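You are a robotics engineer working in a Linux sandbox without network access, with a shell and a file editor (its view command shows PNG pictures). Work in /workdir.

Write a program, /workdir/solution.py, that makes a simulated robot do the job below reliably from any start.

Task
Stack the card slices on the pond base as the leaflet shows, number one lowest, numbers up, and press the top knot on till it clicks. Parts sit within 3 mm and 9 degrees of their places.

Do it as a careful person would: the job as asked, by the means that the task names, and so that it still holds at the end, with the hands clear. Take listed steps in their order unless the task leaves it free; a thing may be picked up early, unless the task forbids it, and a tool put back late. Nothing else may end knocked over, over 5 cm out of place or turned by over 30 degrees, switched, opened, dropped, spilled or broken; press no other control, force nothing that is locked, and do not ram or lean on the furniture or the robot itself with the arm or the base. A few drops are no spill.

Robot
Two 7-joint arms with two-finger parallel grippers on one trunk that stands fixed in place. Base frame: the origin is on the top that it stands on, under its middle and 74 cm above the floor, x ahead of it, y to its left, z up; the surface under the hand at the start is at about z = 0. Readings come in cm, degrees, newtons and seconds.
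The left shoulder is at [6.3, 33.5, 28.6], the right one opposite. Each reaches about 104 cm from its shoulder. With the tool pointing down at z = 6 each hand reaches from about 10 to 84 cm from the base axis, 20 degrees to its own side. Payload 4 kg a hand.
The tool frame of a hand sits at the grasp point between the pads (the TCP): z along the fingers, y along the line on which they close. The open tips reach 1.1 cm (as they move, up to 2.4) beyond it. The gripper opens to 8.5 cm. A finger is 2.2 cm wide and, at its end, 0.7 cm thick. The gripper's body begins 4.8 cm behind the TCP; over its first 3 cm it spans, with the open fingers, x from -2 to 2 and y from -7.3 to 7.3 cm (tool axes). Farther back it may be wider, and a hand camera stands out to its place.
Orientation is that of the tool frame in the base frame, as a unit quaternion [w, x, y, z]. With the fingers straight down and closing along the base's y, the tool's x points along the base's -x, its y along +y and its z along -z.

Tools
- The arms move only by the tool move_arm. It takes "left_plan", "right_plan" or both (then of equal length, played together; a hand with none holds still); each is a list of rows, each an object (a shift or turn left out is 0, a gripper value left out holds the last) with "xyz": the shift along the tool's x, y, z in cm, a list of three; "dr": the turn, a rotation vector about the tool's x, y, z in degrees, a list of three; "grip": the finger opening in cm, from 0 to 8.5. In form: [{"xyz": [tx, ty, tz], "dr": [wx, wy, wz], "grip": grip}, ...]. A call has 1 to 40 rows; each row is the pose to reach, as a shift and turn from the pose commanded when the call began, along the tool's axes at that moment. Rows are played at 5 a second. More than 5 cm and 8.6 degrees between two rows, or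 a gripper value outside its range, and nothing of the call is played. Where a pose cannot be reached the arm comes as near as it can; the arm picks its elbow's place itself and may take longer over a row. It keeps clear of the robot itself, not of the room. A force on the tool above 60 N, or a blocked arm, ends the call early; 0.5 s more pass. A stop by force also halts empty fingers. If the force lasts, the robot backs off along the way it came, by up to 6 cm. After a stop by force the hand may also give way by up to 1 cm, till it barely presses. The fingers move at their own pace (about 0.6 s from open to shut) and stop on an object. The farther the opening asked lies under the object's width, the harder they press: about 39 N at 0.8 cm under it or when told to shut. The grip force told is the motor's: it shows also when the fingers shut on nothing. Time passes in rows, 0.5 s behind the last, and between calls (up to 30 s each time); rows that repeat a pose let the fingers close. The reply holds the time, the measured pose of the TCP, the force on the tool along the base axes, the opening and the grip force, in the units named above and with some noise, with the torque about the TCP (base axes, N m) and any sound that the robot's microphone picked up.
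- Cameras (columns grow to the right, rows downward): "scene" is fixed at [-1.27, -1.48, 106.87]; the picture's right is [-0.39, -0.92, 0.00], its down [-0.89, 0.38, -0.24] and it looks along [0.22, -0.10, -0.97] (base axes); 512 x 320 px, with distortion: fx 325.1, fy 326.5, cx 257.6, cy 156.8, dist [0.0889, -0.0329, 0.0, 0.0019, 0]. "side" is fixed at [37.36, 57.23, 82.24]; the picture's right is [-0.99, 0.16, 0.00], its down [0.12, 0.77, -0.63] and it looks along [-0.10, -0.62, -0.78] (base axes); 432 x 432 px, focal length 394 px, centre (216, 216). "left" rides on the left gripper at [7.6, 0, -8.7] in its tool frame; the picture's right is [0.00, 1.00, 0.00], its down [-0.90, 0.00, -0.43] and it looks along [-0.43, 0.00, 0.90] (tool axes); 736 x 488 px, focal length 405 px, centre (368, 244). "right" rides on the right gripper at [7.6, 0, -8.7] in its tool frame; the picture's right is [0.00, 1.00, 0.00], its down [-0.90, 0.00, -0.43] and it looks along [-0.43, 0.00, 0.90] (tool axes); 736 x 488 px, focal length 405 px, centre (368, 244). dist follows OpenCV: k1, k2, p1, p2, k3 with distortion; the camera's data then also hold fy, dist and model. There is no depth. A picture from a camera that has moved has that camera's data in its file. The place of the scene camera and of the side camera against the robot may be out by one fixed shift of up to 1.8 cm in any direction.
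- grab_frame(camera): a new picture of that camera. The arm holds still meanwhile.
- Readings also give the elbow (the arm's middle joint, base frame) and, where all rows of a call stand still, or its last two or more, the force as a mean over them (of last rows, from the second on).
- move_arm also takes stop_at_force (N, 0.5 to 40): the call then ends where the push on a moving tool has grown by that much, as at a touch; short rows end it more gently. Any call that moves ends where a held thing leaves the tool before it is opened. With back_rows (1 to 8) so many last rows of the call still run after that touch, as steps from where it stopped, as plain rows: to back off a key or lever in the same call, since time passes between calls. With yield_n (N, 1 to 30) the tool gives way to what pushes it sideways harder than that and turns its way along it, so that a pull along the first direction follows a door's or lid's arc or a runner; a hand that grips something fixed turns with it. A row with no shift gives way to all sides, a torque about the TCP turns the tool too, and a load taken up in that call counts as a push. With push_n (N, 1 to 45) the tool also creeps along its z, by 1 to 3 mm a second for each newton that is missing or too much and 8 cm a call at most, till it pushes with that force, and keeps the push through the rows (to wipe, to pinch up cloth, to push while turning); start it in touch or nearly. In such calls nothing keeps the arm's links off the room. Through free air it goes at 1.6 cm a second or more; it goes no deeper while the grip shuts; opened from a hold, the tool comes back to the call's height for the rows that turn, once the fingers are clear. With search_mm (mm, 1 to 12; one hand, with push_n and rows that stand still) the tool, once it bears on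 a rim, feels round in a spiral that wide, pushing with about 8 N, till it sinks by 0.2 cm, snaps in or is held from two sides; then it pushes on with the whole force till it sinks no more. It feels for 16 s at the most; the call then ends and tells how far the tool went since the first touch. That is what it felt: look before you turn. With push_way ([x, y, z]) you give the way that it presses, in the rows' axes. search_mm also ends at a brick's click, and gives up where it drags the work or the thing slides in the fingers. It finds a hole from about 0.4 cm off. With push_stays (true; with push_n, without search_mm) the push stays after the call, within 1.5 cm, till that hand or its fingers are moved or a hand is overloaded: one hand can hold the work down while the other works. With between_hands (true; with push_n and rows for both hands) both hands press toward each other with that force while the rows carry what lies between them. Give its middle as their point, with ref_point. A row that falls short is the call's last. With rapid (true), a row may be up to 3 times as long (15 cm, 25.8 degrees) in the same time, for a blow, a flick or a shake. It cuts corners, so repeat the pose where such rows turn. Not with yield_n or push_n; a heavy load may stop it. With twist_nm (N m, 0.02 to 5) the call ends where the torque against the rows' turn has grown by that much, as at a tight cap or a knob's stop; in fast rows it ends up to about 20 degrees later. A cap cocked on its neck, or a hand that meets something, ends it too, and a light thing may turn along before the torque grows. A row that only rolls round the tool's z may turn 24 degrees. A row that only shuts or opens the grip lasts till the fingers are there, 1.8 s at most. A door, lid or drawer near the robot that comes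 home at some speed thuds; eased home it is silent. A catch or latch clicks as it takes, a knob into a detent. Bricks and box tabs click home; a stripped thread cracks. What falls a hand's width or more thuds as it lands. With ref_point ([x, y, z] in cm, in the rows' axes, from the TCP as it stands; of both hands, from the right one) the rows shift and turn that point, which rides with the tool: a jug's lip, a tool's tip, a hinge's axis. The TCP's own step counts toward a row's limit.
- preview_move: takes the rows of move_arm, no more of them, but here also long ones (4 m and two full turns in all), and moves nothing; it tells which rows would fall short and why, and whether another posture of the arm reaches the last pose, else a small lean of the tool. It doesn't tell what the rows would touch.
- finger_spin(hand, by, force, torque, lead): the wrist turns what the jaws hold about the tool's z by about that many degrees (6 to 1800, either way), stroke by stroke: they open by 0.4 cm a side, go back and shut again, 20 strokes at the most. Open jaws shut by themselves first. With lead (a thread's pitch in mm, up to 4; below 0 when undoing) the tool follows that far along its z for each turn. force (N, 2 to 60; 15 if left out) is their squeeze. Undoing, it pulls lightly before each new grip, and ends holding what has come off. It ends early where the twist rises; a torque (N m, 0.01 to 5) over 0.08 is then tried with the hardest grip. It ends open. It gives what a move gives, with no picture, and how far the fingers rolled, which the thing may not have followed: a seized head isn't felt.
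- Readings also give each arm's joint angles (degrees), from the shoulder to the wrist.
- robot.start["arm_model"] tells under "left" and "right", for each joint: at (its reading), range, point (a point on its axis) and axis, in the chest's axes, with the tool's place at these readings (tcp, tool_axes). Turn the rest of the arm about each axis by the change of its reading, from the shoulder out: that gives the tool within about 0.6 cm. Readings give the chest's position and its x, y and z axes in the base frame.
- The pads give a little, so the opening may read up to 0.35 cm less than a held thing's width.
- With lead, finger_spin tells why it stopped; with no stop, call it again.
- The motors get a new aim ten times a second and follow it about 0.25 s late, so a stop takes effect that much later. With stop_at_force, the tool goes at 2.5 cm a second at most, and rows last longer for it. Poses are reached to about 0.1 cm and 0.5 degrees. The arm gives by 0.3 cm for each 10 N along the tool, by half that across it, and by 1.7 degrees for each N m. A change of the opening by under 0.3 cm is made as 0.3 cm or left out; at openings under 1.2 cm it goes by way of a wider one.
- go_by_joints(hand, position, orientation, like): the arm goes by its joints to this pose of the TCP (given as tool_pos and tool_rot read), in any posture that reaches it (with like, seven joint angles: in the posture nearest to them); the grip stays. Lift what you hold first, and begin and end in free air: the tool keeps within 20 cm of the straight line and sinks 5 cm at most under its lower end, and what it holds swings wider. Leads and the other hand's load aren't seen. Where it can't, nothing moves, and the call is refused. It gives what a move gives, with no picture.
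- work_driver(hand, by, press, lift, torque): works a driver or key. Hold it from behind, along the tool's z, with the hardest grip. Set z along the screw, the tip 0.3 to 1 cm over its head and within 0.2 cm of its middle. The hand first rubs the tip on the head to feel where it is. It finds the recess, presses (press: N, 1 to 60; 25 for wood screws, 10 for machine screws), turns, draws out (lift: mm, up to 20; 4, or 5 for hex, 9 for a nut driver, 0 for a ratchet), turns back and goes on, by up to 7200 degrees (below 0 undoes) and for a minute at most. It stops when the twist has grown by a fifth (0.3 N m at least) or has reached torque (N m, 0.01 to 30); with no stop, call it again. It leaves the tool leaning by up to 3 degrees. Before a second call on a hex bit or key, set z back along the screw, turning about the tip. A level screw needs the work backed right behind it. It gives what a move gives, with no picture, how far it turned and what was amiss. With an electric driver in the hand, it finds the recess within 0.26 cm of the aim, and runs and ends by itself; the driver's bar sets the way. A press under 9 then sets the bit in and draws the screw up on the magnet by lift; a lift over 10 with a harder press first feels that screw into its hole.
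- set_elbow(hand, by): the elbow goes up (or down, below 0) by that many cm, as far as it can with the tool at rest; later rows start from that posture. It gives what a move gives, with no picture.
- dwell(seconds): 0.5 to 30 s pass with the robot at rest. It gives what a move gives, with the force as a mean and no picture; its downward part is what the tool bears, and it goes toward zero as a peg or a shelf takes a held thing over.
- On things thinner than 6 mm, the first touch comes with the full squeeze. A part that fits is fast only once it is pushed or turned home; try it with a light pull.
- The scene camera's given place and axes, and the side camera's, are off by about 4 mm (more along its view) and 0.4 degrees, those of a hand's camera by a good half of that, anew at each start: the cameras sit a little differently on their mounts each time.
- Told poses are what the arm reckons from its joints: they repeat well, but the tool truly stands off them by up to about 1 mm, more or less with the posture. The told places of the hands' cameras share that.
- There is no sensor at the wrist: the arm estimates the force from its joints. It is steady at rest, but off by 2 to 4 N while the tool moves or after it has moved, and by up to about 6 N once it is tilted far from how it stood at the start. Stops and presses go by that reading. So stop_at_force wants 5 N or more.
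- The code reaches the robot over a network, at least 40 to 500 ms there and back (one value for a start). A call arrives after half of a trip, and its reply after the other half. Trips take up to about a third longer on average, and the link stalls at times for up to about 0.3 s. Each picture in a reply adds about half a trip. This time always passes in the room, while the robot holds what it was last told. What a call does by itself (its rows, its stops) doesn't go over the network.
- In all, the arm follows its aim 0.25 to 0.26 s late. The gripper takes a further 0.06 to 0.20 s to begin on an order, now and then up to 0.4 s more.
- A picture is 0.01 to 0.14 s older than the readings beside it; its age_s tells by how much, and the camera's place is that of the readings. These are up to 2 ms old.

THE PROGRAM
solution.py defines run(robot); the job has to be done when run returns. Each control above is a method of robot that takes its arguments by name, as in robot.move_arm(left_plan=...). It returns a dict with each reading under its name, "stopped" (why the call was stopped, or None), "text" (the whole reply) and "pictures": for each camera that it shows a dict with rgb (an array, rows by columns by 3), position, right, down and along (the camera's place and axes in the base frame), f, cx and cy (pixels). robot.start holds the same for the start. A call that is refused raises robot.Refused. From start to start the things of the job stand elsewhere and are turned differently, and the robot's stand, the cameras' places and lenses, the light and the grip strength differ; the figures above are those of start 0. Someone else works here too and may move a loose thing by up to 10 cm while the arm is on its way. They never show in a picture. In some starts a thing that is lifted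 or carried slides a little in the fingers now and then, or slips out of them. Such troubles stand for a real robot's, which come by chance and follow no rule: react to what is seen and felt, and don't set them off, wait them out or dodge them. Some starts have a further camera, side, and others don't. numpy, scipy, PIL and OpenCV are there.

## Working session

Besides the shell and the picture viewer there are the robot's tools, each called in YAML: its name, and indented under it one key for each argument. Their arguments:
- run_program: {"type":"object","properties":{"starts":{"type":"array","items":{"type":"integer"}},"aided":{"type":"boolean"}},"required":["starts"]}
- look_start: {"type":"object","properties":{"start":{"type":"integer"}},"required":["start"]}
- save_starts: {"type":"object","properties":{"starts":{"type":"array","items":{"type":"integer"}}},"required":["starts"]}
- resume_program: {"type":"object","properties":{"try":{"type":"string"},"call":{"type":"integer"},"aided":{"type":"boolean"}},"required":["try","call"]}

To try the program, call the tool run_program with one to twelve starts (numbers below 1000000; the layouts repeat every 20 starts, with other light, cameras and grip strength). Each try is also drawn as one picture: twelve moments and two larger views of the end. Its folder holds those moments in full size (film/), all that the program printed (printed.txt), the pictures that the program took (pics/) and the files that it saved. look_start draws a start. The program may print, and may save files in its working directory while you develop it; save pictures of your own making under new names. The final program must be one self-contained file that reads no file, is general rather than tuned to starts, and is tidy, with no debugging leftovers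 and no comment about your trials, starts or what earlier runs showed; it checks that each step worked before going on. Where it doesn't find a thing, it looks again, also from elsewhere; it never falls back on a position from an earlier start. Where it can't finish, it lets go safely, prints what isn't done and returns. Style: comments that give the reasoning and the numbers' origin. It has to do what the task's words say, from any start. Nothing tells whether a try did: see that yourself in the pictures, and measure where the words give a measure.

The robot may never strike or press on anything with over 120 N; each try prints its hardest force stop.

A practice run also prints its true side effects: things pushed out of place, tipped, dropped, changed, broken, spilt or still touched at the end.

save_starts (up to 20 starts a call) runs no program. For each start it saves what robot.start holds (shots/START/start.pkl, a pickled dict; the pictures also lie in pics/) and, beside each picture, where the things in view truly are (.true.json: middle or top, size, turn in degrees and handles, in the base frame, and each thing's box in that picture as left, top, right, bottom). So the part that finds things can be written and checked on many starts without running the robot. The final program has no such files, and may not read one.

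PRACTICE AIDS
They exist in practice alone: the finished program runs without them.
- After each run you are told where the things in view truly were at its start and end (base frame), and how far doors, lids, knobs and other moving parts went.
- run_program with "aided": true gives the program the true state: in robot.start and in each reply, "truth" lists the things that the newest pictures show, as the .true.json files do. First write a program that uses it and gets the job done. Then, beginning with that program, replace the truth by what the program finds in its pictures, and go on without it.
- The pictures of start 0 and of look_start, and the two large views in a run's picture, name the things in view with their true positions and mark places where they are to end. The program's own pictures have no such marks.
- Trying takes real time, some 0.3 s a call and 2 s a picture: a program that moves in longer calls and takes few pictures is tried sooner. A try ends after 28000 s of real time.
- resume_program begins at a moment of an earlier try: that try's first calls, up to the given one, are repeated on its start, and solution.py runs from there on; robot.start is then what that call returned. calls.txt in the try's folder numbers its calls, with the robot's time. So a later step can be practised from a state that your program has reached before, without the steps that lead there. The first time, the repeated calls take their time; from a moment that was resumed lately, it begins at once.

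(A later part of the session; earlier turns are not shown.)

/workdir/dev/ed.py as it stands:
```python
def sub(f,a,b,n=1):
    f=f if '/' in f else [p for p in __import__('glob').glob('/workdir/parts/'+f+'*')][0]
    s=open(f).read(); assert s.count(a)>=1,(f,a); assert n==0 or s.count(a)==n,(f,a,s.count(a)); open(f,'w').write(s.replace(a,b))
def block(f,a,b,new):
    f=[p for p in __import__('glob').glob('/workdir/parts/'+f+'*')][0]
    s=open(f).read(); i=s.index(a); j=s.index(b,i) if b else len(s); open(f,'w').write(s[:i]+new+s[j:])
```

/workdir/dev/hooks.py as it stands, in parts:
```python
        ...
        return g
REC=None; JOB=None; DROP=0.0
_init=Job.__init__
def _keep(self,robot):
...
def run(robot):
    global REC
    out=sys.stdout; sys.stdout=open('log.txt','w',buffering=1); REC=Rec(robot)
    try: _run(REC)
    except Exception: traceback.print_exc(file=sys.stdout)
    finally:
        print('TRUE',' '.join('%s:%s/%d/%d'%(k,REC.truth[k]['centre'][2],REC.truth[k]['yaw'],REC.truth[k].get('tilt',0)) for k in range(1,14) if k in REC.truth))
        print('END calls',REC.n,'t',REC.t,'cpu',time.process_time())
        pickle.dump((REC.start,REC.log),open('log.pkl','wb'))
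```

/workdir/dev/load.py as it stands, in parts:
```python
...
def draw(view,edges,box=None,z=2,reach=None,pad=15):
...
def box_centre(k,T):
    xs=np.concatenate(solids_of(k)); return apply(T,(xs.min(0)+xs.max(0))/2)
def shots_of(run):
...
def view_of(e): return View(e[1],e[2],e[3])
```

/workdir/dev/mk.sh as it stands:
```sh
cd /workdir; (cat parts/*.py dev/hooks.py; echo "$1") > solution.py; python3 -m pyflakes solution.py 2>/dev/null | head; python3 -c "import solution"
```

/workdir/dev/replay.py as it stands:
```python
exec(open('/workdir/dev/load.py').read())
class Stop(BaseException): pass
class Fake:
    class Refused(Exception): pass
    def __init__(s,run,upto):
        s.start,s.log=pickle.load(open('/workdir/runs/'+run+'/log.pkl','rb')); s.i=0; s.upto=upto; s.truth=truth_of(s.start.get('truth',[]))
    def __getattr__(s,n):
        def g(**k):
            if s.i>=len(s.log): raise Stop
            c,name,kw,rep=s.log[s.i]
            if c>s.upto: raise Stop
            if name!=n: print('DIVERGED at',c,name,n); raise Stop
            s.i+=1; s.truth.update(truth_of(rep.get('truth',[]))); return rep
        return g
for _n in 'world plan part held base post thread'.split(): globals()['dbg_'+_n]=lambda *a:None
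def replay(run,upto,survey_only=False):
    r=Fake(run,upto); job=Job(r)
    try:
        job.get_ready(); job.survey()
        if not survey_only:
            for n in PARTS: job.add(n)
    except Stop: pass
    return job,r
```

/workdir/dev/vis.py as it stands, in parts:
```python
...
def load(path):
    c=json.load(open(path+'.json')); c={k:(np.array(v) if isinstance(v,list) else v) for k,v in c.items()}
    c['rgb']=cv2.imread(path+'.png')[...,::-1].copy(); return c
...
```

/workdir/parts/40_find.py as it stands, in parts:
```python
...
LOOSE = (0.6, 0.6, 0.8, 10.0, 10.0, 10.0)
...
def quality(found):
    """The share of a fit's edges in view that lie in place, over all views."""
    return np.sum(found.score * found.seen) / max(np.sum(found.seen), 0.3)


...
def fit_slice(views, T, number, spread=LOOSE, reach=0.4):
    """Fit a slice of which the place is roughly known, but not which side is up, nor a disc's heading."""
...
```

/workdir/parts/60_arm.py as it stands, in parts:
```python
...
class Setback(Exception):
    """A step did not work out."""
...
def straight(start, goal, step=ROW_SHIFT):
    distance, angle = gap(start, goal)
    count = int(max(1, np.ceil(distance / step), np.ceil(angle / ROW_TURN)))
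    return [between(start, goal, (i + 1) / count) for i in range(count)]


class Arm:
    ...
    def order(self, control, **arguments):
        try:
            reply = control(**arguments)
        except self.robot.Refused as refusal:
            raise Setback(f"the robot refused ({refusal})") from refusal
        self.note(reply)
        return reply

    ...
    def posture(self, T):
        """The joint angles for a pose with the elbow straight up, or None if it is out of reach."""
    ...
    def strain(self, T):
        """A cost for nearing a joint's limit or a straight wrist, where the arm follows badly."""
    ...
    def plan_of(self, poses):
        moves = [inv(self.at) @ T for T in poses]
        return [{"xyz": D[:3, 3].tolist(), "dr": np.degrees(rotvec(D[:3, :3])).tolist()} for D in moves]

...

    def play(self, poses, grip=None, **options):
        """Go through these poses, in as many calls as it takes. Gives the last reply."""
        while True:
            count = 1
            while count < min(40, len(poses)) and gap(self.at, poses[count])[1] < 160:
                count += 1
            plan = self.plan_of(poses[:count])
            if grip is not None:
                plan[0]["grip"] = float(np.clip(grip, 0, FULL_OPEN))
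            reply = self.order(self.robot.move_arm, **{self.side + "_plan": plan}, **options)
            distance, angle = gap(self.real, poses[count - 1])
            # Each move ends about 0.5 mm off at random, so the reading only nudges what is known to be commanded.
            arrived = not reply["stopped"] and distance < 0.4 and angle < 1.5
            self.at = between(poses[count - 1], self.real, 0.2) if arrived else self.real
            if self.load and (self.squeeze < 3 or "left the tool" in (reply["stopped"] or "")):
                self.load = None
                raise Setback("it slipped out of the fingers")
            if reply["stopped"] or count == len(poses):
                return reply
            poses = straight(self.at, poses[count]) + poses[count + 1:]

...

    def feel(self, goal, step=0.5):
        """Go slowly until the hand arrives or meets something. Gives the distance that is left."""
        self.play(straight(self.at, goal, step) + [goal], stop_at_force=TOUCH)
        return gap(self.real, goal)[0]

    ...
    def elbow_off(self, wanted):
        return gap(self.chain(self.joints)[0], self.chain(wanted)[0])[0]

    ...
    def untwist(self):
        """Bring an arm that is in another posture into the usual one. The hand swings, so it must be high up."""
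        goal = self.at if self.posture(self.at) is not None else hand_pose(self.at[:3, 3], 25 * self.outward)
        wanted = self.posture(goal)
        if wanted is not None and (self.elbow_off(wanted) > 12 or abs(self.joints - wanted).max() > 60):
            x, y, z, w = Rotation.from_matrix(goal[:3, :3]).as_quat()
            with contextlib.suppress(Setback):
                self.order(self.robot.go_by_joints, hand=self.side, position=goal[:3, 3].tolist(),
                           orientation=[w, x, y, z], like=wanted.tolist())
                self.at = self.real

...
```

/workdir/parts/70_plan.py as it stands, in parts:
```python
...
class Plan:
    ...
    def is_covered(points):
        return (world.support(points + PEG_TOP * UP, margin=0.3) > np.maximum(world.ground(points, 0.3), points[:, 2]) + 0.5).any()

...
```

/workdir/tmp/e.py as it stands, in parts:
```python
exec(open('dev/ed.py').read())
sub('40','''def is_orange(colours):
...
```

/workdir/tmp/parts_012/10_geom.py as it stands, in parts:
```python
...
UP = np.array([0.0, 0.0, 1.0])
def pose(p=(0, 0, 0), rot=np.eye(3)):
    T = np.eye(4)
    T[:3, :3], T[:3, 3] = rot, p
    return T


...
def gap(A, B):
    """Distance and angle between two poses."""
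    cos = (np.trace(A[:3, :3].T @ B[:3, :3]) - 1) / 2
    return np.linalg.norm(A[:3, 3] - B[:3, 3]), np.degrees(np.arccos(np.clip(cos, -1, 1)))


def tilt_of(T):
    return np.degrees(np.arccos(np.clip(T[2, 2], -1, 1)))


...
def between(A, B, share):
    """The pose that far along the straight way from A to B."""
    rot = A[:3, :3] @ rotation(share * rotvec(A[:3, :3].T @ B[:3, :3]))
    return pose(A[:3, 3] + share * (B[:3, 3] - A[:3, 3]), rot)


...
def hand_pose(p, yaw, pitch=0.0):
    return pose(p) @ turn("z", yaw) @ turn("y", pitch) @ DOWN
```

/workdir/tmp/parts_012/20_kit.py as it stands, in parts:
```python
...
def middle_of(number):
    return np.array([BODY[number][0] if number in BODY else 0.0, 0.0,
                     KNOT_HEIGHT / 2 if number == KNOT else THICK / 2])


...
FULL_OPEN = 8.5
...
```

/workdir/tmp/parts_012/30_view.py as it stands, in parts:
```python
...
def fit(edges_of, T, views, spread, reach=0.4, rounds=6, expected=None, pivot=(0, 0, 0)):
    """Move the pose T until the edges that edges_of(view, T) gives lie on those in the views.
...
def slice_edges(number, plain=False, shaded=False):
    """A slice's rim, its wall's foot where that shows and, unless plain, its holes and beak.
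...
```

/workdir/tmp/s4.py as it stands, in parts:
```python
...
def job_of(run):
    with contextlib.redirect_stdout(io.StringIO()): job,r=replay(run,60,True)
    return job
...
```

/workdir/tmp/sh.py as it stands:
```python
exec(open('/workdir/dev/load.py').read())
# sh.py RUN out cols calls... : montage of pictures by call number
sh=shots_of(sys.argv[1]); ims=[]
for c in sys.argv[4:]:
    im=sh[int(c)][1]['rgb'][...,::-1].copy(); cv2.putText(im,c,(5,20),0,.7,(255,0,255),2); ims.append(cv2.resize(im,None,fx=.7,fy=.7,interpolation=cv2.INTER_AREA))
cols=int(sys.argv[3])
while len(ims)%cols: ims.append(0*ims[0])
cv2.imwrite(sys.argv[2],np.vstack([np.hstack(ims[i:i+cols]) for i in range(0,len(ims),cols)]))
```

View /workdir/runs/016_start52/film.png

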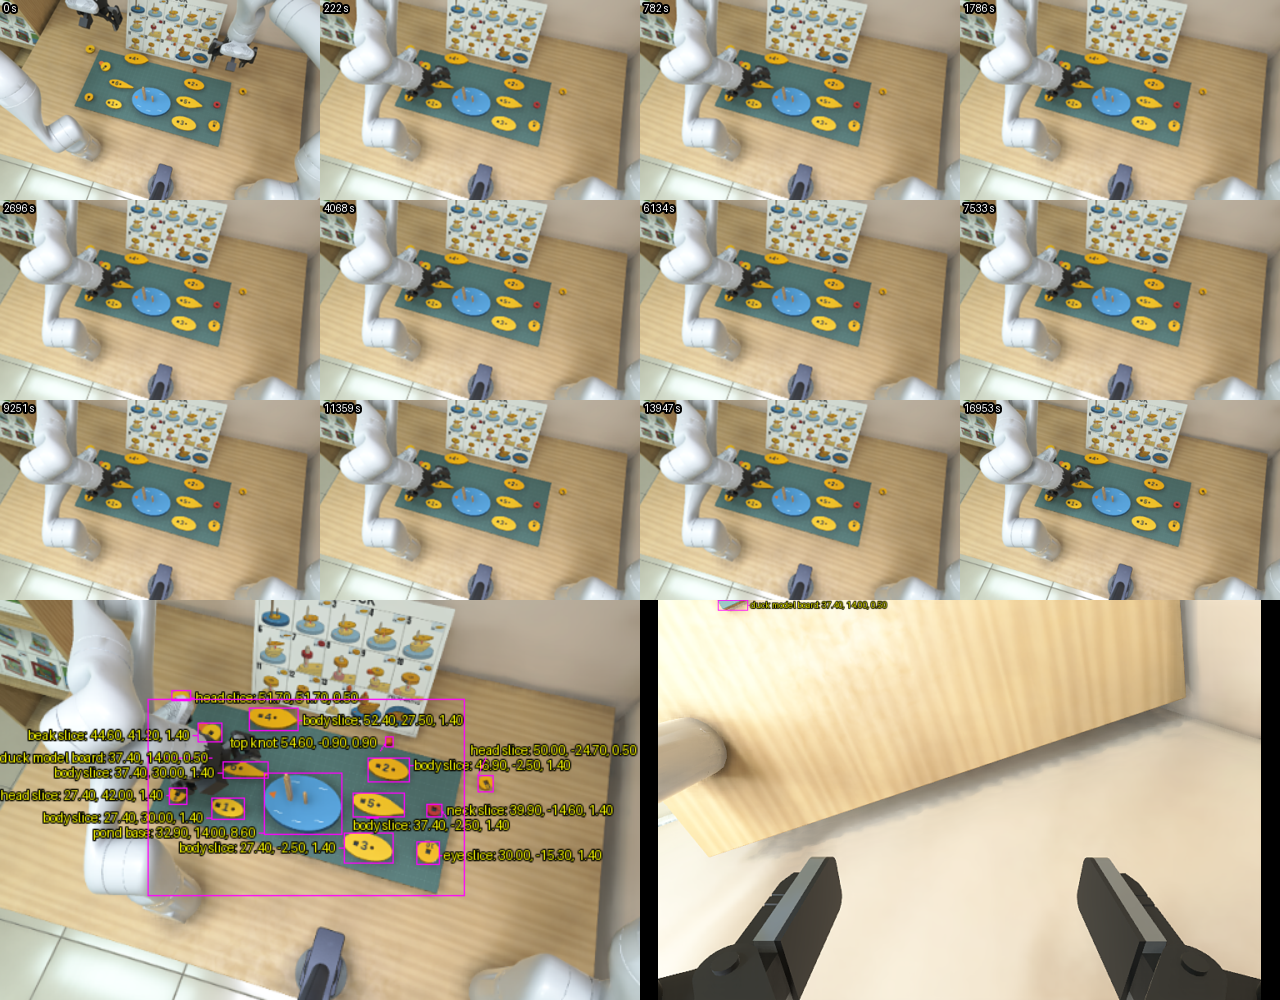

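```bash
cd /workdir && python3 - <<'E'
exec(open('dev/ed.py').read())
sub('/workdir/dev/hooks.py',"            s.n+=1\n","            s.n+=1\n            if s.n>CAP: raise KeyboardInterrupt\n")
sub('/workdir/dev/hooks.py',"DROP=0.0\n","DROP=0.0; CAP=800\n")
sub('/workdir/dev/hooks.py',"except Exception: traceback","except BaseException: traceback")
E
grep -n "while\|next(" parts/*.py | cut -c1-170; bash dev/mk.sh "CAP=8"
```

```text
parts/60_arm.py:9:TOUCH = 7.0                                      # N; the force reading is off by up to 4 N while the arm moves
parts/60_arm.py:157:            return next((top for top in tops if room(top) > 0.3 and is_clear(T, straight(T, top), room(T))), None)
parts/60_arm.py:187:        while True:
parts/60_arm.py:189:            while count < min(40, len(poses)) and gap(self.at, poses[count])[1] < 160:
parts/70_plan.py:163:    free = pose(next(slide for slide in slides if not is_covered(skin + slide)) + 0.2 * UP) @ hand
parts/70_plan.py:217:    while queue:  # the costs that take long to work out are added only to plans that still lead
parts/80_job.py:328:        while (target := self.target_for(targets)) is not None:
```

run_program:
  starts: [52]
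  aided: true

```text
start 52: the program ran to its end; ended at 18 s after 8 calls; force stops 0; side effects: none; picture: runs/018_start52/film.png
truly, at the start (base frame, cm): body slice middle [27.4, 30.0, 1.4], turned -90.0 degrees; body slice middle [46.9, -2.5, 1.4], turned -90.0 degrees; body slice middle [27.4, -2.5, 1.4], turned -90.0 degrees; body slice middle [52.4, 27.5, 1.4], turned -83.0 degrees; body slice middle [37.4, -2.5, 1.4], turned -90.0 degrees; body slice middle [37.4, 30.0, 1.4], turned -90.0 degrees; neck slice middle [39.9, -14.6, 1.4], turned -3.0 degrees; head slice middle [27.4, 42.0, 1.4], turned -90.0 degrees; beak slice middle [44.6, 41.2, 1.4], turned -114.0 degrees; eye slice middle [30.0, -15.3, 1.4], turned 86.0 degrees; head slice middle [51.7, 51.7, 0.5], turned -11.0 degrees; head slice middle [50.0, -24.7, 0.5], turned -54.0 degrees; top knot middle [54.6, -0.9, 0.9], turned -71.0 degrees; pond base middle [32.9, 14.0, 8.6], turned -90.0 degrees; duck model board middle [37.4, 14.0, 0.5], turned -90.0 degrees; duck model leaflet middle [66.9, 14.0, 13.3], turned -90.0 degrees
truly, at the end (base frame, cm): body slice middle [27.4, 30.0, 1.4], turned -90.0 degrees; body slice middle [46.9, -2.5, 1.4], turned -90.0 degrees; body slice middle [27.4, -2.5, 1.4], turned -90.0 degrees; body slice middle [52.4, 27.5, 1.4], turned -83.0 degrees; body slice middle [37.4, -2.5, 1.4], turned -90.0 degrees; body slice middle [37.4, 30.0, 1.4], turned -90.0 degrees; neck slice middle [39.9, -14.6, 1.4], turned -3.0 degrees; head slice middle [27.4, 42.0, 1.4], turned -90.0 degrees; beak slice middle [44.6, 41.2, 1.4], turned -114.0 degrees; eye slice middle [30.0, -15.3, 1.4], turned 86.0 degrees; head slice middle [51.7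, 51.7, 0.5], turned -11.0 degrees; head slice middle [50.0, -24.7, 0.5], turned -54.0 degrees; top knot middle [54.6, -0.9, 0.9], turned -71.0 degrees; pond base middle [32.9, 14.0, 8.6], turned -90.0 degrees; duck model board middle [37.4, 14.0, 0.5], turned -90.0 degrees; duck model leaflet middle [66.9, 14.0, 13.3], turned -90.0 degrees
```

```bash
cd /workdir; python3 - <<'E'
import pickle,numpy as np
st,log=pickle.load(open('runs/017_start52/log.pkl','rb'))
print(st['arm_model']['left']['range'])
for n,name,kw,rep in log:
    print(n,name,[(k,len(v),np.round(v[0]['dr']),np.round(v[-1]['dr'])) if k.endswith('plan') else (k,v) for k,v in kw.items()])
    print('   ',rep['left_tool_pos'],rep['left_tool_rot'],rep['left_joint angles'],rep['right_tool_pos'],rep['stopped'])
    if n in (3,5,6): print(rep['text'][-900:])
E
```

```text
Traceback (most recent call last):
  File "<stdin>", line 2, in <module>
FileNotFoundError: [Errno 2] No such file or directory: 'runs/017_start52/log.pkl'
```

```bash
cd /workdir && python3 - <<'E'
import pickle,numpy as np
st,log=pickle.load(open('runs/018_start52/log.pkl','rb'))
print(st['arm_model']['left']['range'])
for n,name,kw,rep in log:
    print(n,name,[(k,len(v),np.round(v[0]['dr']),np.round(v[-1]['dr'])) if k.endswith('plan') else (k,v) for k,v in kw.items()])
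    print('   ',rep['left_tool_pos'],rep['left_tool_rot'],rep['left_joint angles'],rep['right_tool_pos'],rep['stopped'])
    if n in (3,4,5,6): print(rep['text'][:200],'...',rep['text'][-500:])
E
cat runs/018_start52/calls.txt; ls runs | tail -4
```

```text
[[-175.0, 175.0], [-126.0, 126.0], [-175.0, 175.0], [2.0, 145.0], [-175.0, 175.0], [-117.0, 117.0], [-175.0, 175.0]]
1 move_arm [('left_plan', 1, array([0., 0., 0.]), array([0., 0., 0.]))]
    [43.28, 32.88, 36.07] [0.0, 0.0, 1.0, 0.0] [-53.3, 24.9, -80.4, 86.1, 24.5, 89.5, 153.7] [44.58, -11.39, 30.18] None
2 move_arm [('right_plan', 1, array([0., 0., 0.]), array([0., 0., 0.]))]
    [43.26, 32.89, 36.06] [0.0, 0.0, 1.0, 0.0] [-53.4, 24.8, -80.4, 86.2, 24.5, 89.5, 153.7] [44.64, -11.4, 34.06] None
3 go_by_joints [('hand', 'left'), ('position', [43.272000000000006, 32.888, 36.07]), ('orientation', [np.float64(0.0), np.float64(0.0), np.float64(1.0), np.float64(0.0)]), ('like', [0.1414252256365982, 8.204869470539142, 0.0, 87.63741190394113, 0.0, 84.15771862551975, 179.8585747743634])]
    [43.27, 32.85, 36.08] [-0.003, -0.001, 1.0, 0.001] [-22.1, 10.1, -27.1, 86.6, 4.7, 84.7, 174.8] [44.61, -11.4, 34.01] None
time_s: 4.8
left_tool_pos: [43.27, 32.85, 36.08]
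left_tool_rot: [-0.003, -0.001, 1.0, 0.001]
left_contact_force: [0.9, -1.1, -0.8]
left_moment: [0.19, 0.03, -0.06]
left_opening: 8.52
left_finger_force ... force: 0.1
left_joint angles: [-22.1, 10.1, -27.1, 86.6, 4.7, 84.7, 174.8]
left_elbow: [12.39, 36.21, 70.12]
right_tool_pos: [44.61, -11.4, 34.01]
right_tool_rot: [0.0, 0.0, 1.0, 0.0]
right_contact_force: [0.8, -0.3, -1.6]
right_moment: [0.11, 0.26, -0.11]
right_opening: 8.52
right_finger_force: 0.0
right_joint angles: [6.1, 21.5, -34.6, 77.8, 12.0, 84.4, 140.0]
right_elbow: [20.99, -31.99, 67.89]
chest position: [0.0, -0.02, 28.57]
chest axes: [[1.0, 0.0, 0.0], [0.0, 1.0, 0.0], [0.0, 0.0, 1.0]]
4 move_arm [('left_plan', 17, array([0., 0., 0.]), array([   0.,   -0., -110.]))]
    [46.95, 40.0, 41.94] [0.0, 0.818, -0.575, 0.002] [-16.6, 14.4, -9.2, 69.3, 2.1, 96.2, 78.1] [44.61, -11.4, 34.02] None
time_s: 8.8
left_tool_pos: [46.95, 40.0, 41.94]
left_tool_rot: [0.0, 0.818, -0.575, 0.002]
left_contact_force: [-0.1, -1.7, -0.2]
left_moment: [0.24, -0.09, 0.02]
left_opening: 8.52
left_finger_force: ... , 96.2, 78.1]
left_elbow: [15.8, 36.5, 69.41]
right_tool_pos: [44.61, -11.4, 34.02]
right_tool_rot: [0.0, 0.0, 1.0, 0.0]
right_contact_force: [0.8, -0.3, -1.6]
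right_moment: [0.1, 0.26, -0.11]
right_opening: 8.52
right_finger_force: 0.0
right_joint angles: [6.1, 21.5, -34.6, 77.8, 12.0, 84.4, 140.0]
right_elbow: [20.99, -31.99, 67.89]
left joints allow a turn about the tool's z of: [100.0, -260.0]
chest position: [0.0, -0.02, 28.57]
chest axes: [[1.0, 0.0, 0.0], [0.0, 1.0, 0.0], [0.0, 0.0, 1.0]]
5 move_arm [('right_plan', 17, array([0., 0., 0.]), array([  0.,  -0., 110.]))]
    [46.94, 40.0, 41.95] [0.0, 0.818, -0.576, 0.002] [-16.6, 14.4, -9.2, 69.3, 2.1, 96.2, 78.1] [46.96, -40.0, 42.01] None
time_s: 12.9
left_tool_pos: [46.94, 40.0, 41.95]
left_tool_rot: [0.0, 0.818, -0.576, 0.002]
left_contact_force: [-0.1, -1.8, -0.3]
left_moment: [0.24, -0.09, 0.02]
left_opening: 8.52
left_finger_force ... 6.2, 78.1]
left_elbow: [15.8, 36.5, 69.41]
right_tool_pos: [46.96, -40.0, 42.01]
right_tool_rot: [0.002, 0.82, 0.572, 0.002]
right_contact_force: [0.1, 0.0, -0.5]
right_moment: [0.07, 0.17, 0.0]
right_opening: 8.52
right_finger_force: 0.0
right_joint angles: [-14.8, 14.3, -7.0, 69.3, 1.7, 96.2, 78.1]
right_elbow: [15.8, -36.2, 69.41]
right joints allow a turn about the tool's z of: [260.0, -100.0]
chest position: [0.0, -0.02, 28.57]
chest axes: [[1.0, 0.0, 0.0], [0.0, 1.0, 0.0], [0.0, 0.0, 1.0]]
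6 move_arm [('left_plan', 6, array([0., 0., 0.]), array([-1.,  8., 20.]))]
    [33.02, 42.01, 33.9] [0.046, 0.706, -0.705, 0.051] [-31.3, -1.1, -4.6, 102.3, -7.4, 82.1, 117.8] [46.96, -40.0, 42.0] None
time_s: 14.8
left_tool_pos: [33.02, 42.01, 33.9]
left_tool_rot: [0.046, 0.706, -0.705, 0.051]
left_contact_force: [1.2, -0.3, 1.4]
left_moment: [0.21, 0.2, -0.05]
left_opening: 8.52
left_finger_force: ... 7.8]
left_elbow: [5.01, 33.0, 70.71]
right_tool_pos: [46.96, -40.0, 42.0]
right_tool_rot: [0.001, 0.82, 0.573, 0.001]
right_contact_force: [1.6, 0.7, 0.2]
right_moment: [-0.02, 0.38, -0.04]
right_opening: 8.52
right_finger_force: 0.0
right_joint angles: [-14.8, 14.3, -7.0, 69.3, 1.8, 96.2, 78.1]
right_elbow: [15.8, -36.2, 69.41]
left joints allow a turn about the tool's z of: [50.0, -290.0]
chest position: [0.0, -0.02, 28.57]
chest axes: [[1.0, 0.0001, 0.0], [-0.0001, 1.0, 0.0], [0.0, 0.0, 1.0]]
7 grab_frame [('camera', 'left')]
1 0.8 s move_arm
2 1.6 s move_arm
3 4.8 s go_by_joints
4 8.8 s move_arm
5 12.9 s move_arm
6 14.8 s move_arm
7 14.9 s grab_frame
8 17.8 s move_arm
016_start57
016_start58
016_start59
018_start52Traceback (most recent call last):
  File "<stdin>", line 6, in <module>
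KeyError: 'left_tool_pos'
```

```bash
cd /workdir && awk '{d=$2-p; p=$2; if (d>1.0 || $4!="move_arm") print $1,$2,$4,d}' runs/016_start52/calls.txt | head -40; ls runs/016_start52/pics | head
```

```text
3 4.8 go_by_joints 3.2
4 7.8 move_arm 3
127 110.8 move_arm 4.1
183 156.7 move_arm 1.1
184 157.8 move_arm 1.1
188 161.9 move_arm 1.1
190 164.0 move_arm 1.1
392 327.8 move_arm 1.1
2681 2187.6 move_arm 1.1
5730 4659.7 move_arm 1.1
7281 5919.3 move_arm 1.1
7870 6396.4 move_arm 1.1
9253 7518.9 move_arm 1.3
11784 9571.9 move_arm 1.3
13803 11209.7 move_arm 1.1
14876 12078.2 move_arm 1.3
18167 14741.4 move_arm 1.1
18807 15259.3 move_arm 1.4
20185 16374.8 move_arm 1.1
000_left.json
000_left.png
000_right.json
000_right.png
000_scene.json
000_scene.png
000_side.json
000_side.png
```

```bash
cd /workdir && python3 - <<'E'
exec(open('dev/ed.py').read())
block('60','    def play(self','    def feel(self','''    def has_strayed(self, goal):
        return np.greater(gap(self.real, goal), (1.0, 3.0)).any()

    def play(self, poses, grip=None, **options):
        """Go through these poses, in as many calls as it takes, unless the arm is stopped or falls short."""
        while True:
            count = 1
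            while count < min(40, len(poses)) and gap(self.at, poses[count])[1] < 160:
                count += 1
            plan, goal = self.plan_of(poses[:count]), poses[count - 1]
            if grip is not None:
                plan[0]["grip"] = float(np.clip(grip, 0, FULL_OPEN))
            stopped = self.order(self.robot.move_arm, **{self.side + "_plan": plan}, **options)["stopped"]
            # Each move ends about 0.5 mm off at random, so the reading only nudges what is known to be commanded.
            arrived = not stopped and np.less(gap(self.real, goal), (0.4, 1.5)).all()
            self.at = between(goal, self.real, 0.2) if arrived else self.real
            if self.load and (self.squeeze < 3 or "left the tool" in (stopped or "")):
                self.load = None
                raise Setback("it slipped out of the fingers")
            if stopped or count == len(poses) or self.has_strayed(goal):
                return stopped
            poses = straight(self.at, poses[count]) + poses[count + 1:]

    def move(self, poses, grip=None):
        """A move through free air, which has to arrive."""
        stopped = self.play(poses, grip)
        if stopped or self.has_strayed(poses[-1]):
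            raise Setback(f"the {self.side} hand did not arrive ({stopped or 'it fell short'})")

''')
sub('60','''        goal = self.at if self.posture(self.at) is not None else hand_pose(self.at[:3, 3], 25 * self.outward)
        wanted = self.posture(goal)
        if wanted is not None and (self.elbow_off(wanted) > 12 or abs(self.joints - wanted).max() > 60):''','''        wound_up = self.strain(self.at) == np.inf  # near half a turn of the wrist, it is unclear which way leads back
        goal = pose(self.at[:3, 3], self.park[:3, :3]) if wound_up else self.at
        wanted = self.posture(goal)
        if wanted is not None and (wound_up or self.elbow_off(wanted) > 12 or abs(self.joints - wanted).max() > 60):''')
sub('70','free = pose(next(slide for slide in slides if not is_covered(skin + slide)) + 0.2 * UP) @ hand','free = pose(next((slide for slide in slides if not is_covered(skin + slide)), 0) + 0.2 * UP) @ hand')
E
grep -n "play(" parts/*.py | cut -c1-140; awk '/PLAN 6/{f=1} f' runs/016_start55/log.txt | cut -c1-150 | head -70
```

```text
parts/60_arm.py:188:    def play(self, poses, grip=None, **options):
parts/60_arm.py:210:        stopped = self.play(poses, grip)
parts/60_arm.py:216:        self.play(straight(self.at, goal, step) + [goal], stop_at_force=TOUCH)
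parts/60_arm.py:234:        self.play([self.at], opening)
parts/80_job.py:62:            arm.play(straight(arm.at, lifted(arm.at, max(SURVEY_HEIGHT - arm.at[2, 3], 0))), FULL_OPEN)
parts/80_job.py:309:                arm.play(straight(arm.at, backed(arm.at, LOOK)))
parts/80_job.py:380:                    arm.play([arm.at] * 8, push_n=force, push_way=arm.downwards(), **search)
parts/80_job.py:393:            arm.play(straight(arm.at, lifted(arm.at, 6), 2.0))
[161 t=224] PLAN 6 right RELAY at [47.5  -9.22  1.26] cost 5.8 lean 14/5
  [163] refit merit 0.82 [48.07 -8.85  1.35] tilt 21.1 err [0.27 0.22 0.73] yaw -0.5 tilt 21.1/26.0
  [165] refit merit 0.59 [48.06 -8.86  1.13] tilt 17.8 err [0.22 0.24 0.43] yaw -0.2 tilt 17.8/26.0
[166 t=229] PLAN 6 right RELAY at [48.09 -8.81  1.09] cost 4.8 lean 4/0
  [169] refit merit 0.72 [47.95 -9.04  0.83] tilt 23.0 err [0.1  0.07 0.06] yaw 0.5 tilt 23.0/26.0
  replan 0.72 moved 0.43 7.1
    [170 preview] row 34: joint 6, 7 at its end (1 is at the shoulder); short by 0.1 cm 
  refused by preview right 8.602199316335021
[173 t=262] PLAN 6 left RELAY at [47.95 -9.04  0.83] cost 13.1 lean 11/0
  [175] refit merit 0.83 [47.75 -9.1   1.  ] tilt 24.8 err [-0.07  0.02  0.02] yaw 0.3 tilt 24.8/26.0
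  [177] refit merit 0.82 [47.76 -9.1   1.06] tilt 25.8 err [-0.05  0.02  0.03] yaw 0.2 tilt 25.8/26.0
  [179] refit merit 0.93 [47.75 -9.1   1.04] tilt 26.0 err [-0.04  0.01  0.03] yaw 0.1 tilt 26.0/26.0
  grip 6 width 3.73 opening 3.71 21.3 [0.  0.3 0.9]
  [182] held q 0.96 seen [0.93] shift [-0.07 -0.09  0.08] turn [ 0.26 -0.24 -0.58] open 3.71 err [-0.01  0.02  0.03] yaw 0.4 tilt 25.6/25.0
  lay down [38.79 23.36  2.69] tilt 20 lean 0
    [184 move_arm] stopped in row 4 (left hand): the held thing left the tool; the commanded p
slice 6: it slipped out of the fingers; trying again
[195 t=299] PLAN 6 right RELAY at [ 48.54 -10.07   0.82] cost 10.0 lean 8/5
  [197] refit merit 0.61 [48.65 -9.73  1.33] tilt 14.2 err [0.09 0.37 0.97] yaw 1.2 tilt 14.2/21.0
[199 t=320] PLAN 6 left  at [48.7  -9.63  0.96] cost 3.4 lean 12/10
  [205] base q 0.87 [0.77 0.77] moved [ 0.03 -0.01  0.02] yaw -89.5 err [-0.01  0.02  0.05]
  [208] refit merit 0.68 [48.5  -9.86  1.35] tilt 15.5 err [0.   0.27 0.8 ] yaw 0.6 tilt 15.5/21.0
  nudge right [52.03 -4.07  4.02] [47.21 -5.37  4.02]
    [213 move_arm] stopped in row 9 (right hand): the force on the tool changed by as much as 
  nudged [49.18 -4.84  4.35] [-0.1  1.5  0.4]
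  [233] not on post
  nudge right [50.46 -5.99  5.21] [45.46 -5.99  5.21]
  nudged [45.53 -6.    5.23] [ 2.9  1.1 -0.1]
  [285] not on post
  nudge right [50.41 -6.    5.22] [45.41 -6.    5.22]
  nudged [45.43 -6.03  5.24] [ 1.   1.8 -0.2]
  [334] not on post
    [360 preview] row 24: joint 7 at its end (1 is at the shoulder); short by 0.1 cm and
  nudge left [50.46 -6.11  5.21] [45.46 -6.11  5.21]
  nudged [45.5  -6.12  5.23] [ 1.2  0.2 -0.7]
  [382] not on post
    [408 preview] row 24: joint 7 at its end (1 is at the shoulder); short by 0.1 cm and
  nudge right [50.46 -5.89  5.44] [45.46 -5.89  5.44]
  nudged [45.43 -5.85  5.45] [2.4 1.  0.2]
  [433] not on post
  nudge left [50.48 -6.    5.2 ] [45.48 -6.    5.2 ]
  nudged [45.46 -5.99  5.23] [ 1.8  1.  -0.3]
  [482] not on post
  nudge right [50.39 -6.36  5.46] [45.39 -6.36  5.46]
  nudged [45.41 -6.38  5.51] [1.9 2.1 0.8]
  [531] not on post
  nudge right [50.47 -6.35  5.44] [45.47 -6.35  5.44]
  nudged [45.48 -6.32  5.44] [1.9 0.  0.4]
  nudge right [ 46.15 -13.36   3.68] [47.45 -8.53  3.68]
  nudged [47.47 -8.54  3.68] [-0.4  1.3 -0.1]
  nudge right [ 49.84 -12.68   2.7 ] [49.84 -7.68  2.7 ]
  nudged [49.84 -7.65  2.75] [ 0.6 -0.1  2.9]
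  nudge right [51.22  3.13  2.96] [49.93 -1.7   2.96]
    [588 move_arm] stopped in row 6 (right hand): the force on the tool changed by as much as 
  nudged [50.84  1.2   3.01] [1.2 1.1 0.4]
  nudge right [ 49.9  -10.26   2.7 ] [49.9  -5.26  2.7 ]
  nudged [49.85 -5.22  2.68] [ 0.3 -0.5  1.7]
Stopped, since slice 6 would not go on. Not put on: slice 6, slice 7, slice 8, slice 9, slice 10, slice 11, slice 12, the top knot.
TRUE 1:3.6/-90/0 2:4.6/-90/0 3:5.6/-90/0 4:6.6/-90/0 5:7.6/-90/0 6:0.5/109/0 7:0.5/8/0 8:1.4/-90/0 9:0.5/-51/0 10:1.4/-131/0 11:1.4/-33/0 12:1.4/-1/0 
END calls 603 t 1321.4 cpu 392.889171581
```

```bash
cd /workdir && python3 - <<'E'
import pickle
st,log=pickle.load(open('runs/016_start55/log.pkl','rb'))
last=None
for n,name,kw,rep in log:
    t=[t for t in rep.get('truth',[]) if t['size'][:2]==[11.9,3.6]]
    if t:
        c=(t[0]['centre'],t[0]['yaw'],t[0].get('tilt'))
        if c!=last: print(n,c)
        last=c
print([n for n,name,kw,rep in log if name=='grab_frame' and 160<n<240], [n for n,name,kw,rep in log if name=='grab_frame' and 540<n])
E
python3 tmp/sh.py 016_start55 tmp/m.png 2 163 165 169 197 208 216
```

```text
1 ([48.5, -5.1, 1.2], 83.0, 26)
180 ([48.6, -5.1, 1.2], 83.0, 25)
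181 ([48.5, -5.0, 6.3], 83.0, 25)
184 ([48.8, -6.1, 1.1], 87.0, 21)
213 ([48.3, -6.2, 1.2], 87.0, 27)
569 ([49.6, -5.2, 0.5], 100.0, 0)
577 ([49.9, -1.4, 0.5], 107.0, 0)
588 ([49.6, -2.7, 0.5], 104.0, 0)
589 ([49.7, -2.8, 0.5], 104.0, 0)
595 ([50.0, 0.9, 0.5], 109.0, 0)
[163, 165, 169, 175, 177, 179, 182, 187, 189, 192, 194, 197, 202, 205, 208, 216, 219, 222, 224, 227, 230, 233, 235, 238] [543, 545, 547, 550, 552, 554, 556, 565, 572, 580, 583, 591, 598, 601]
```

View /workdir/tmp/m.png

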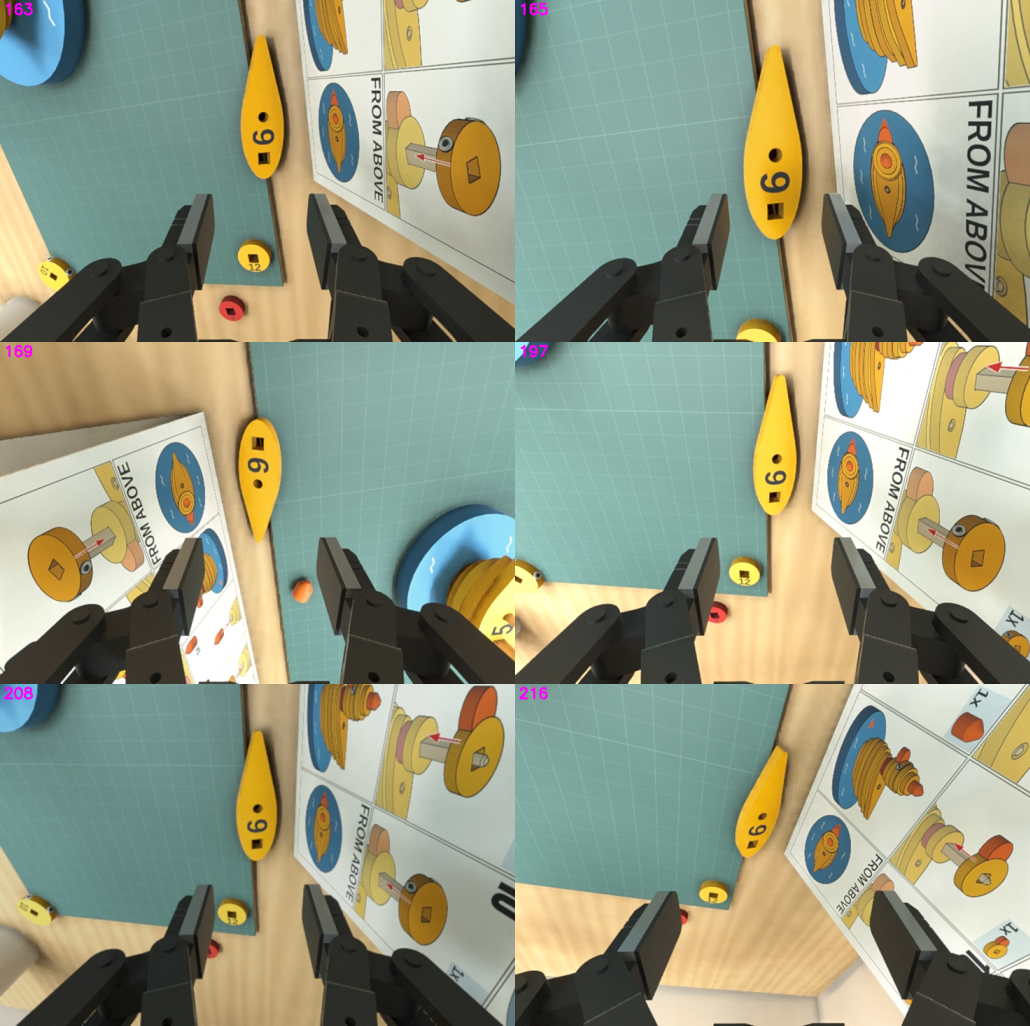

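```bash
cd /workdir && cat > tmp/f2.py <<'E'
exec(open('/workdir/tmp/s4.py').read().split('for run,a,b')[0])
run='016_start55'; sh=shots_of(run); job=job_of(run); w=job.world
# reference: best pose from the good views
with contextlib.redirect_stdout(io.StringIO()): pass
T0=w.parts[6]
vs=[view_of(sh[c]) for c in (175,177,179)]
ref=fit(slice_edges(6,shaded=True),fit_slice(vs,T0,6).pose,vs,LOOSE,.3,pivot=middle_of(6)).pose
print(box_centre(6,ref),tilt_of(ref))
ims=[]
for c in (163,165,169,175,177):
    v=view_of(sh[c]); out=[]
    for shaded in (False,True):
        f=fit(slice_edges(6,shaded=shaded),ref,[v],LOOSE,.25,pivot=middle_of(6)); out.append((round(quality(f),2),box_centre(6,f.pose)-sh[c][4][6]['centre'],round(tilt_of(f.pose))))
        ims.append(draw(v,slice_edges(6,shaded=shaded)(v,f.pose),z=None))
    print(c,out)
H=max(i.shape[0] for i in ims)
cv2.imwrite('tmp/m.png',cv2.resize(np.hstack([np.pad(i,((0,H-i.shape[0]),(0,0),(0,0))) for i in ims]),None,fx=1.5,fy=1.5))
E
python3 tmp/f2.py
```

```text
[48.458 -5.077  1.228] 25.733078216971162
163 [(np.float64(0.82), array([0.288, 0.219, 0.807]), 22), (np.float64(0.8), array([0.349, 0.271, 1.103]), 23)]
165 [(np.float64(0.63), array([0.219, 0.314, 0.722]), 23), (np.float64(0.65), array([0.232, 0.31 , 0.728]), 20)]
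169 [(np.float64(0.72), array([0.094, 0.056, 0.142]), 23), (np.float64(0.67), array([0.102, 0.021, 0.281]), 22)]
175 [(np.float64(0.83), array([-0.068,  0.014,  0.028]), 25), (np.float64(0.76), array([-0.055, -0.05 ,  0.18 ]), 25)]
177 [(np.float64(0.88), array([-0.038,  0.049,  0.004]), 26), (np.float64(0.88), array([-0.031,  0.015,  0.061]), 26)]
```

View /workdir/tmp/m.png

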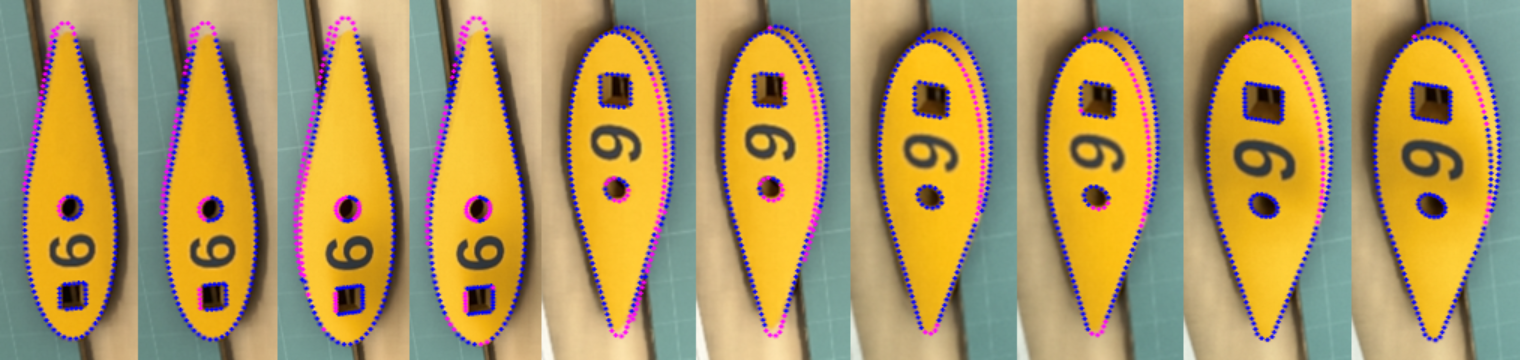

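```bash
cd /workdir; ls; ls dev parts tmp | head -120; wc -l parts/*.py; cat dev/mk.sh
```

```text
dev
parts
pics
runs
shots
solution.py
start0
tmp
dev:
__pycache__
arm0.py
ed.py
edge.py
hooks.py
lib.py
load.py
mk.sh
replay.py
sum.sh
vis.py

parts:
10_geom.py
20_kit.py
30_view.py
40_find.py
50_world.py
60_arm.py
70_plan.py
80_job.py

tmp:
T.pkl
a.png
a.py
bad0.pkl
bad1.pkl
base1.py
base2.py
bench.py
bias.py
c1.py
c2.py
cal.py
cal0.pkl
det1.py
det2.py
drops.py
e.py
f1.py
f2.py
fin1.py
fin2.py
fin3.py
fl.py
hand1.py
inh.py
jt.py
k1.py
knot1.py
l1.py
leaf1.py
leaf2.py
m.png
m2.png
m3.png
mont.py
o0
o1
ov.py
ov0.png
ov1.png
p.sh
p0
p1
parts_007
parts_008
parts_010
parts_012
plan1.py
prof
r1.py
r2.py
s1.py
s2.py
s3.py
s4.py
s5.py
s6.py
sh.py
shape.py
shape2.py
st.py
st2.py
st3.py
sv.py
tab.py
track.py
wall.py
why.py
why2.py
    96 parts/10_geom.py
   151 parts/20_kit.py
   321 parts/30_view.py
   347 parts/40_find.py
   165 parts/50_world.py
   263 parts/60_arm.py
   272 parts/70_plan.py
   453 parts/80_job.py
  2068 total
cd /workdir; (cat parts/*.py dev/hooks.py; echo "$1") > solution.py; python3 -m pyflakes solution.py 2>/dev/null | head; python3 -c "import solution"
```

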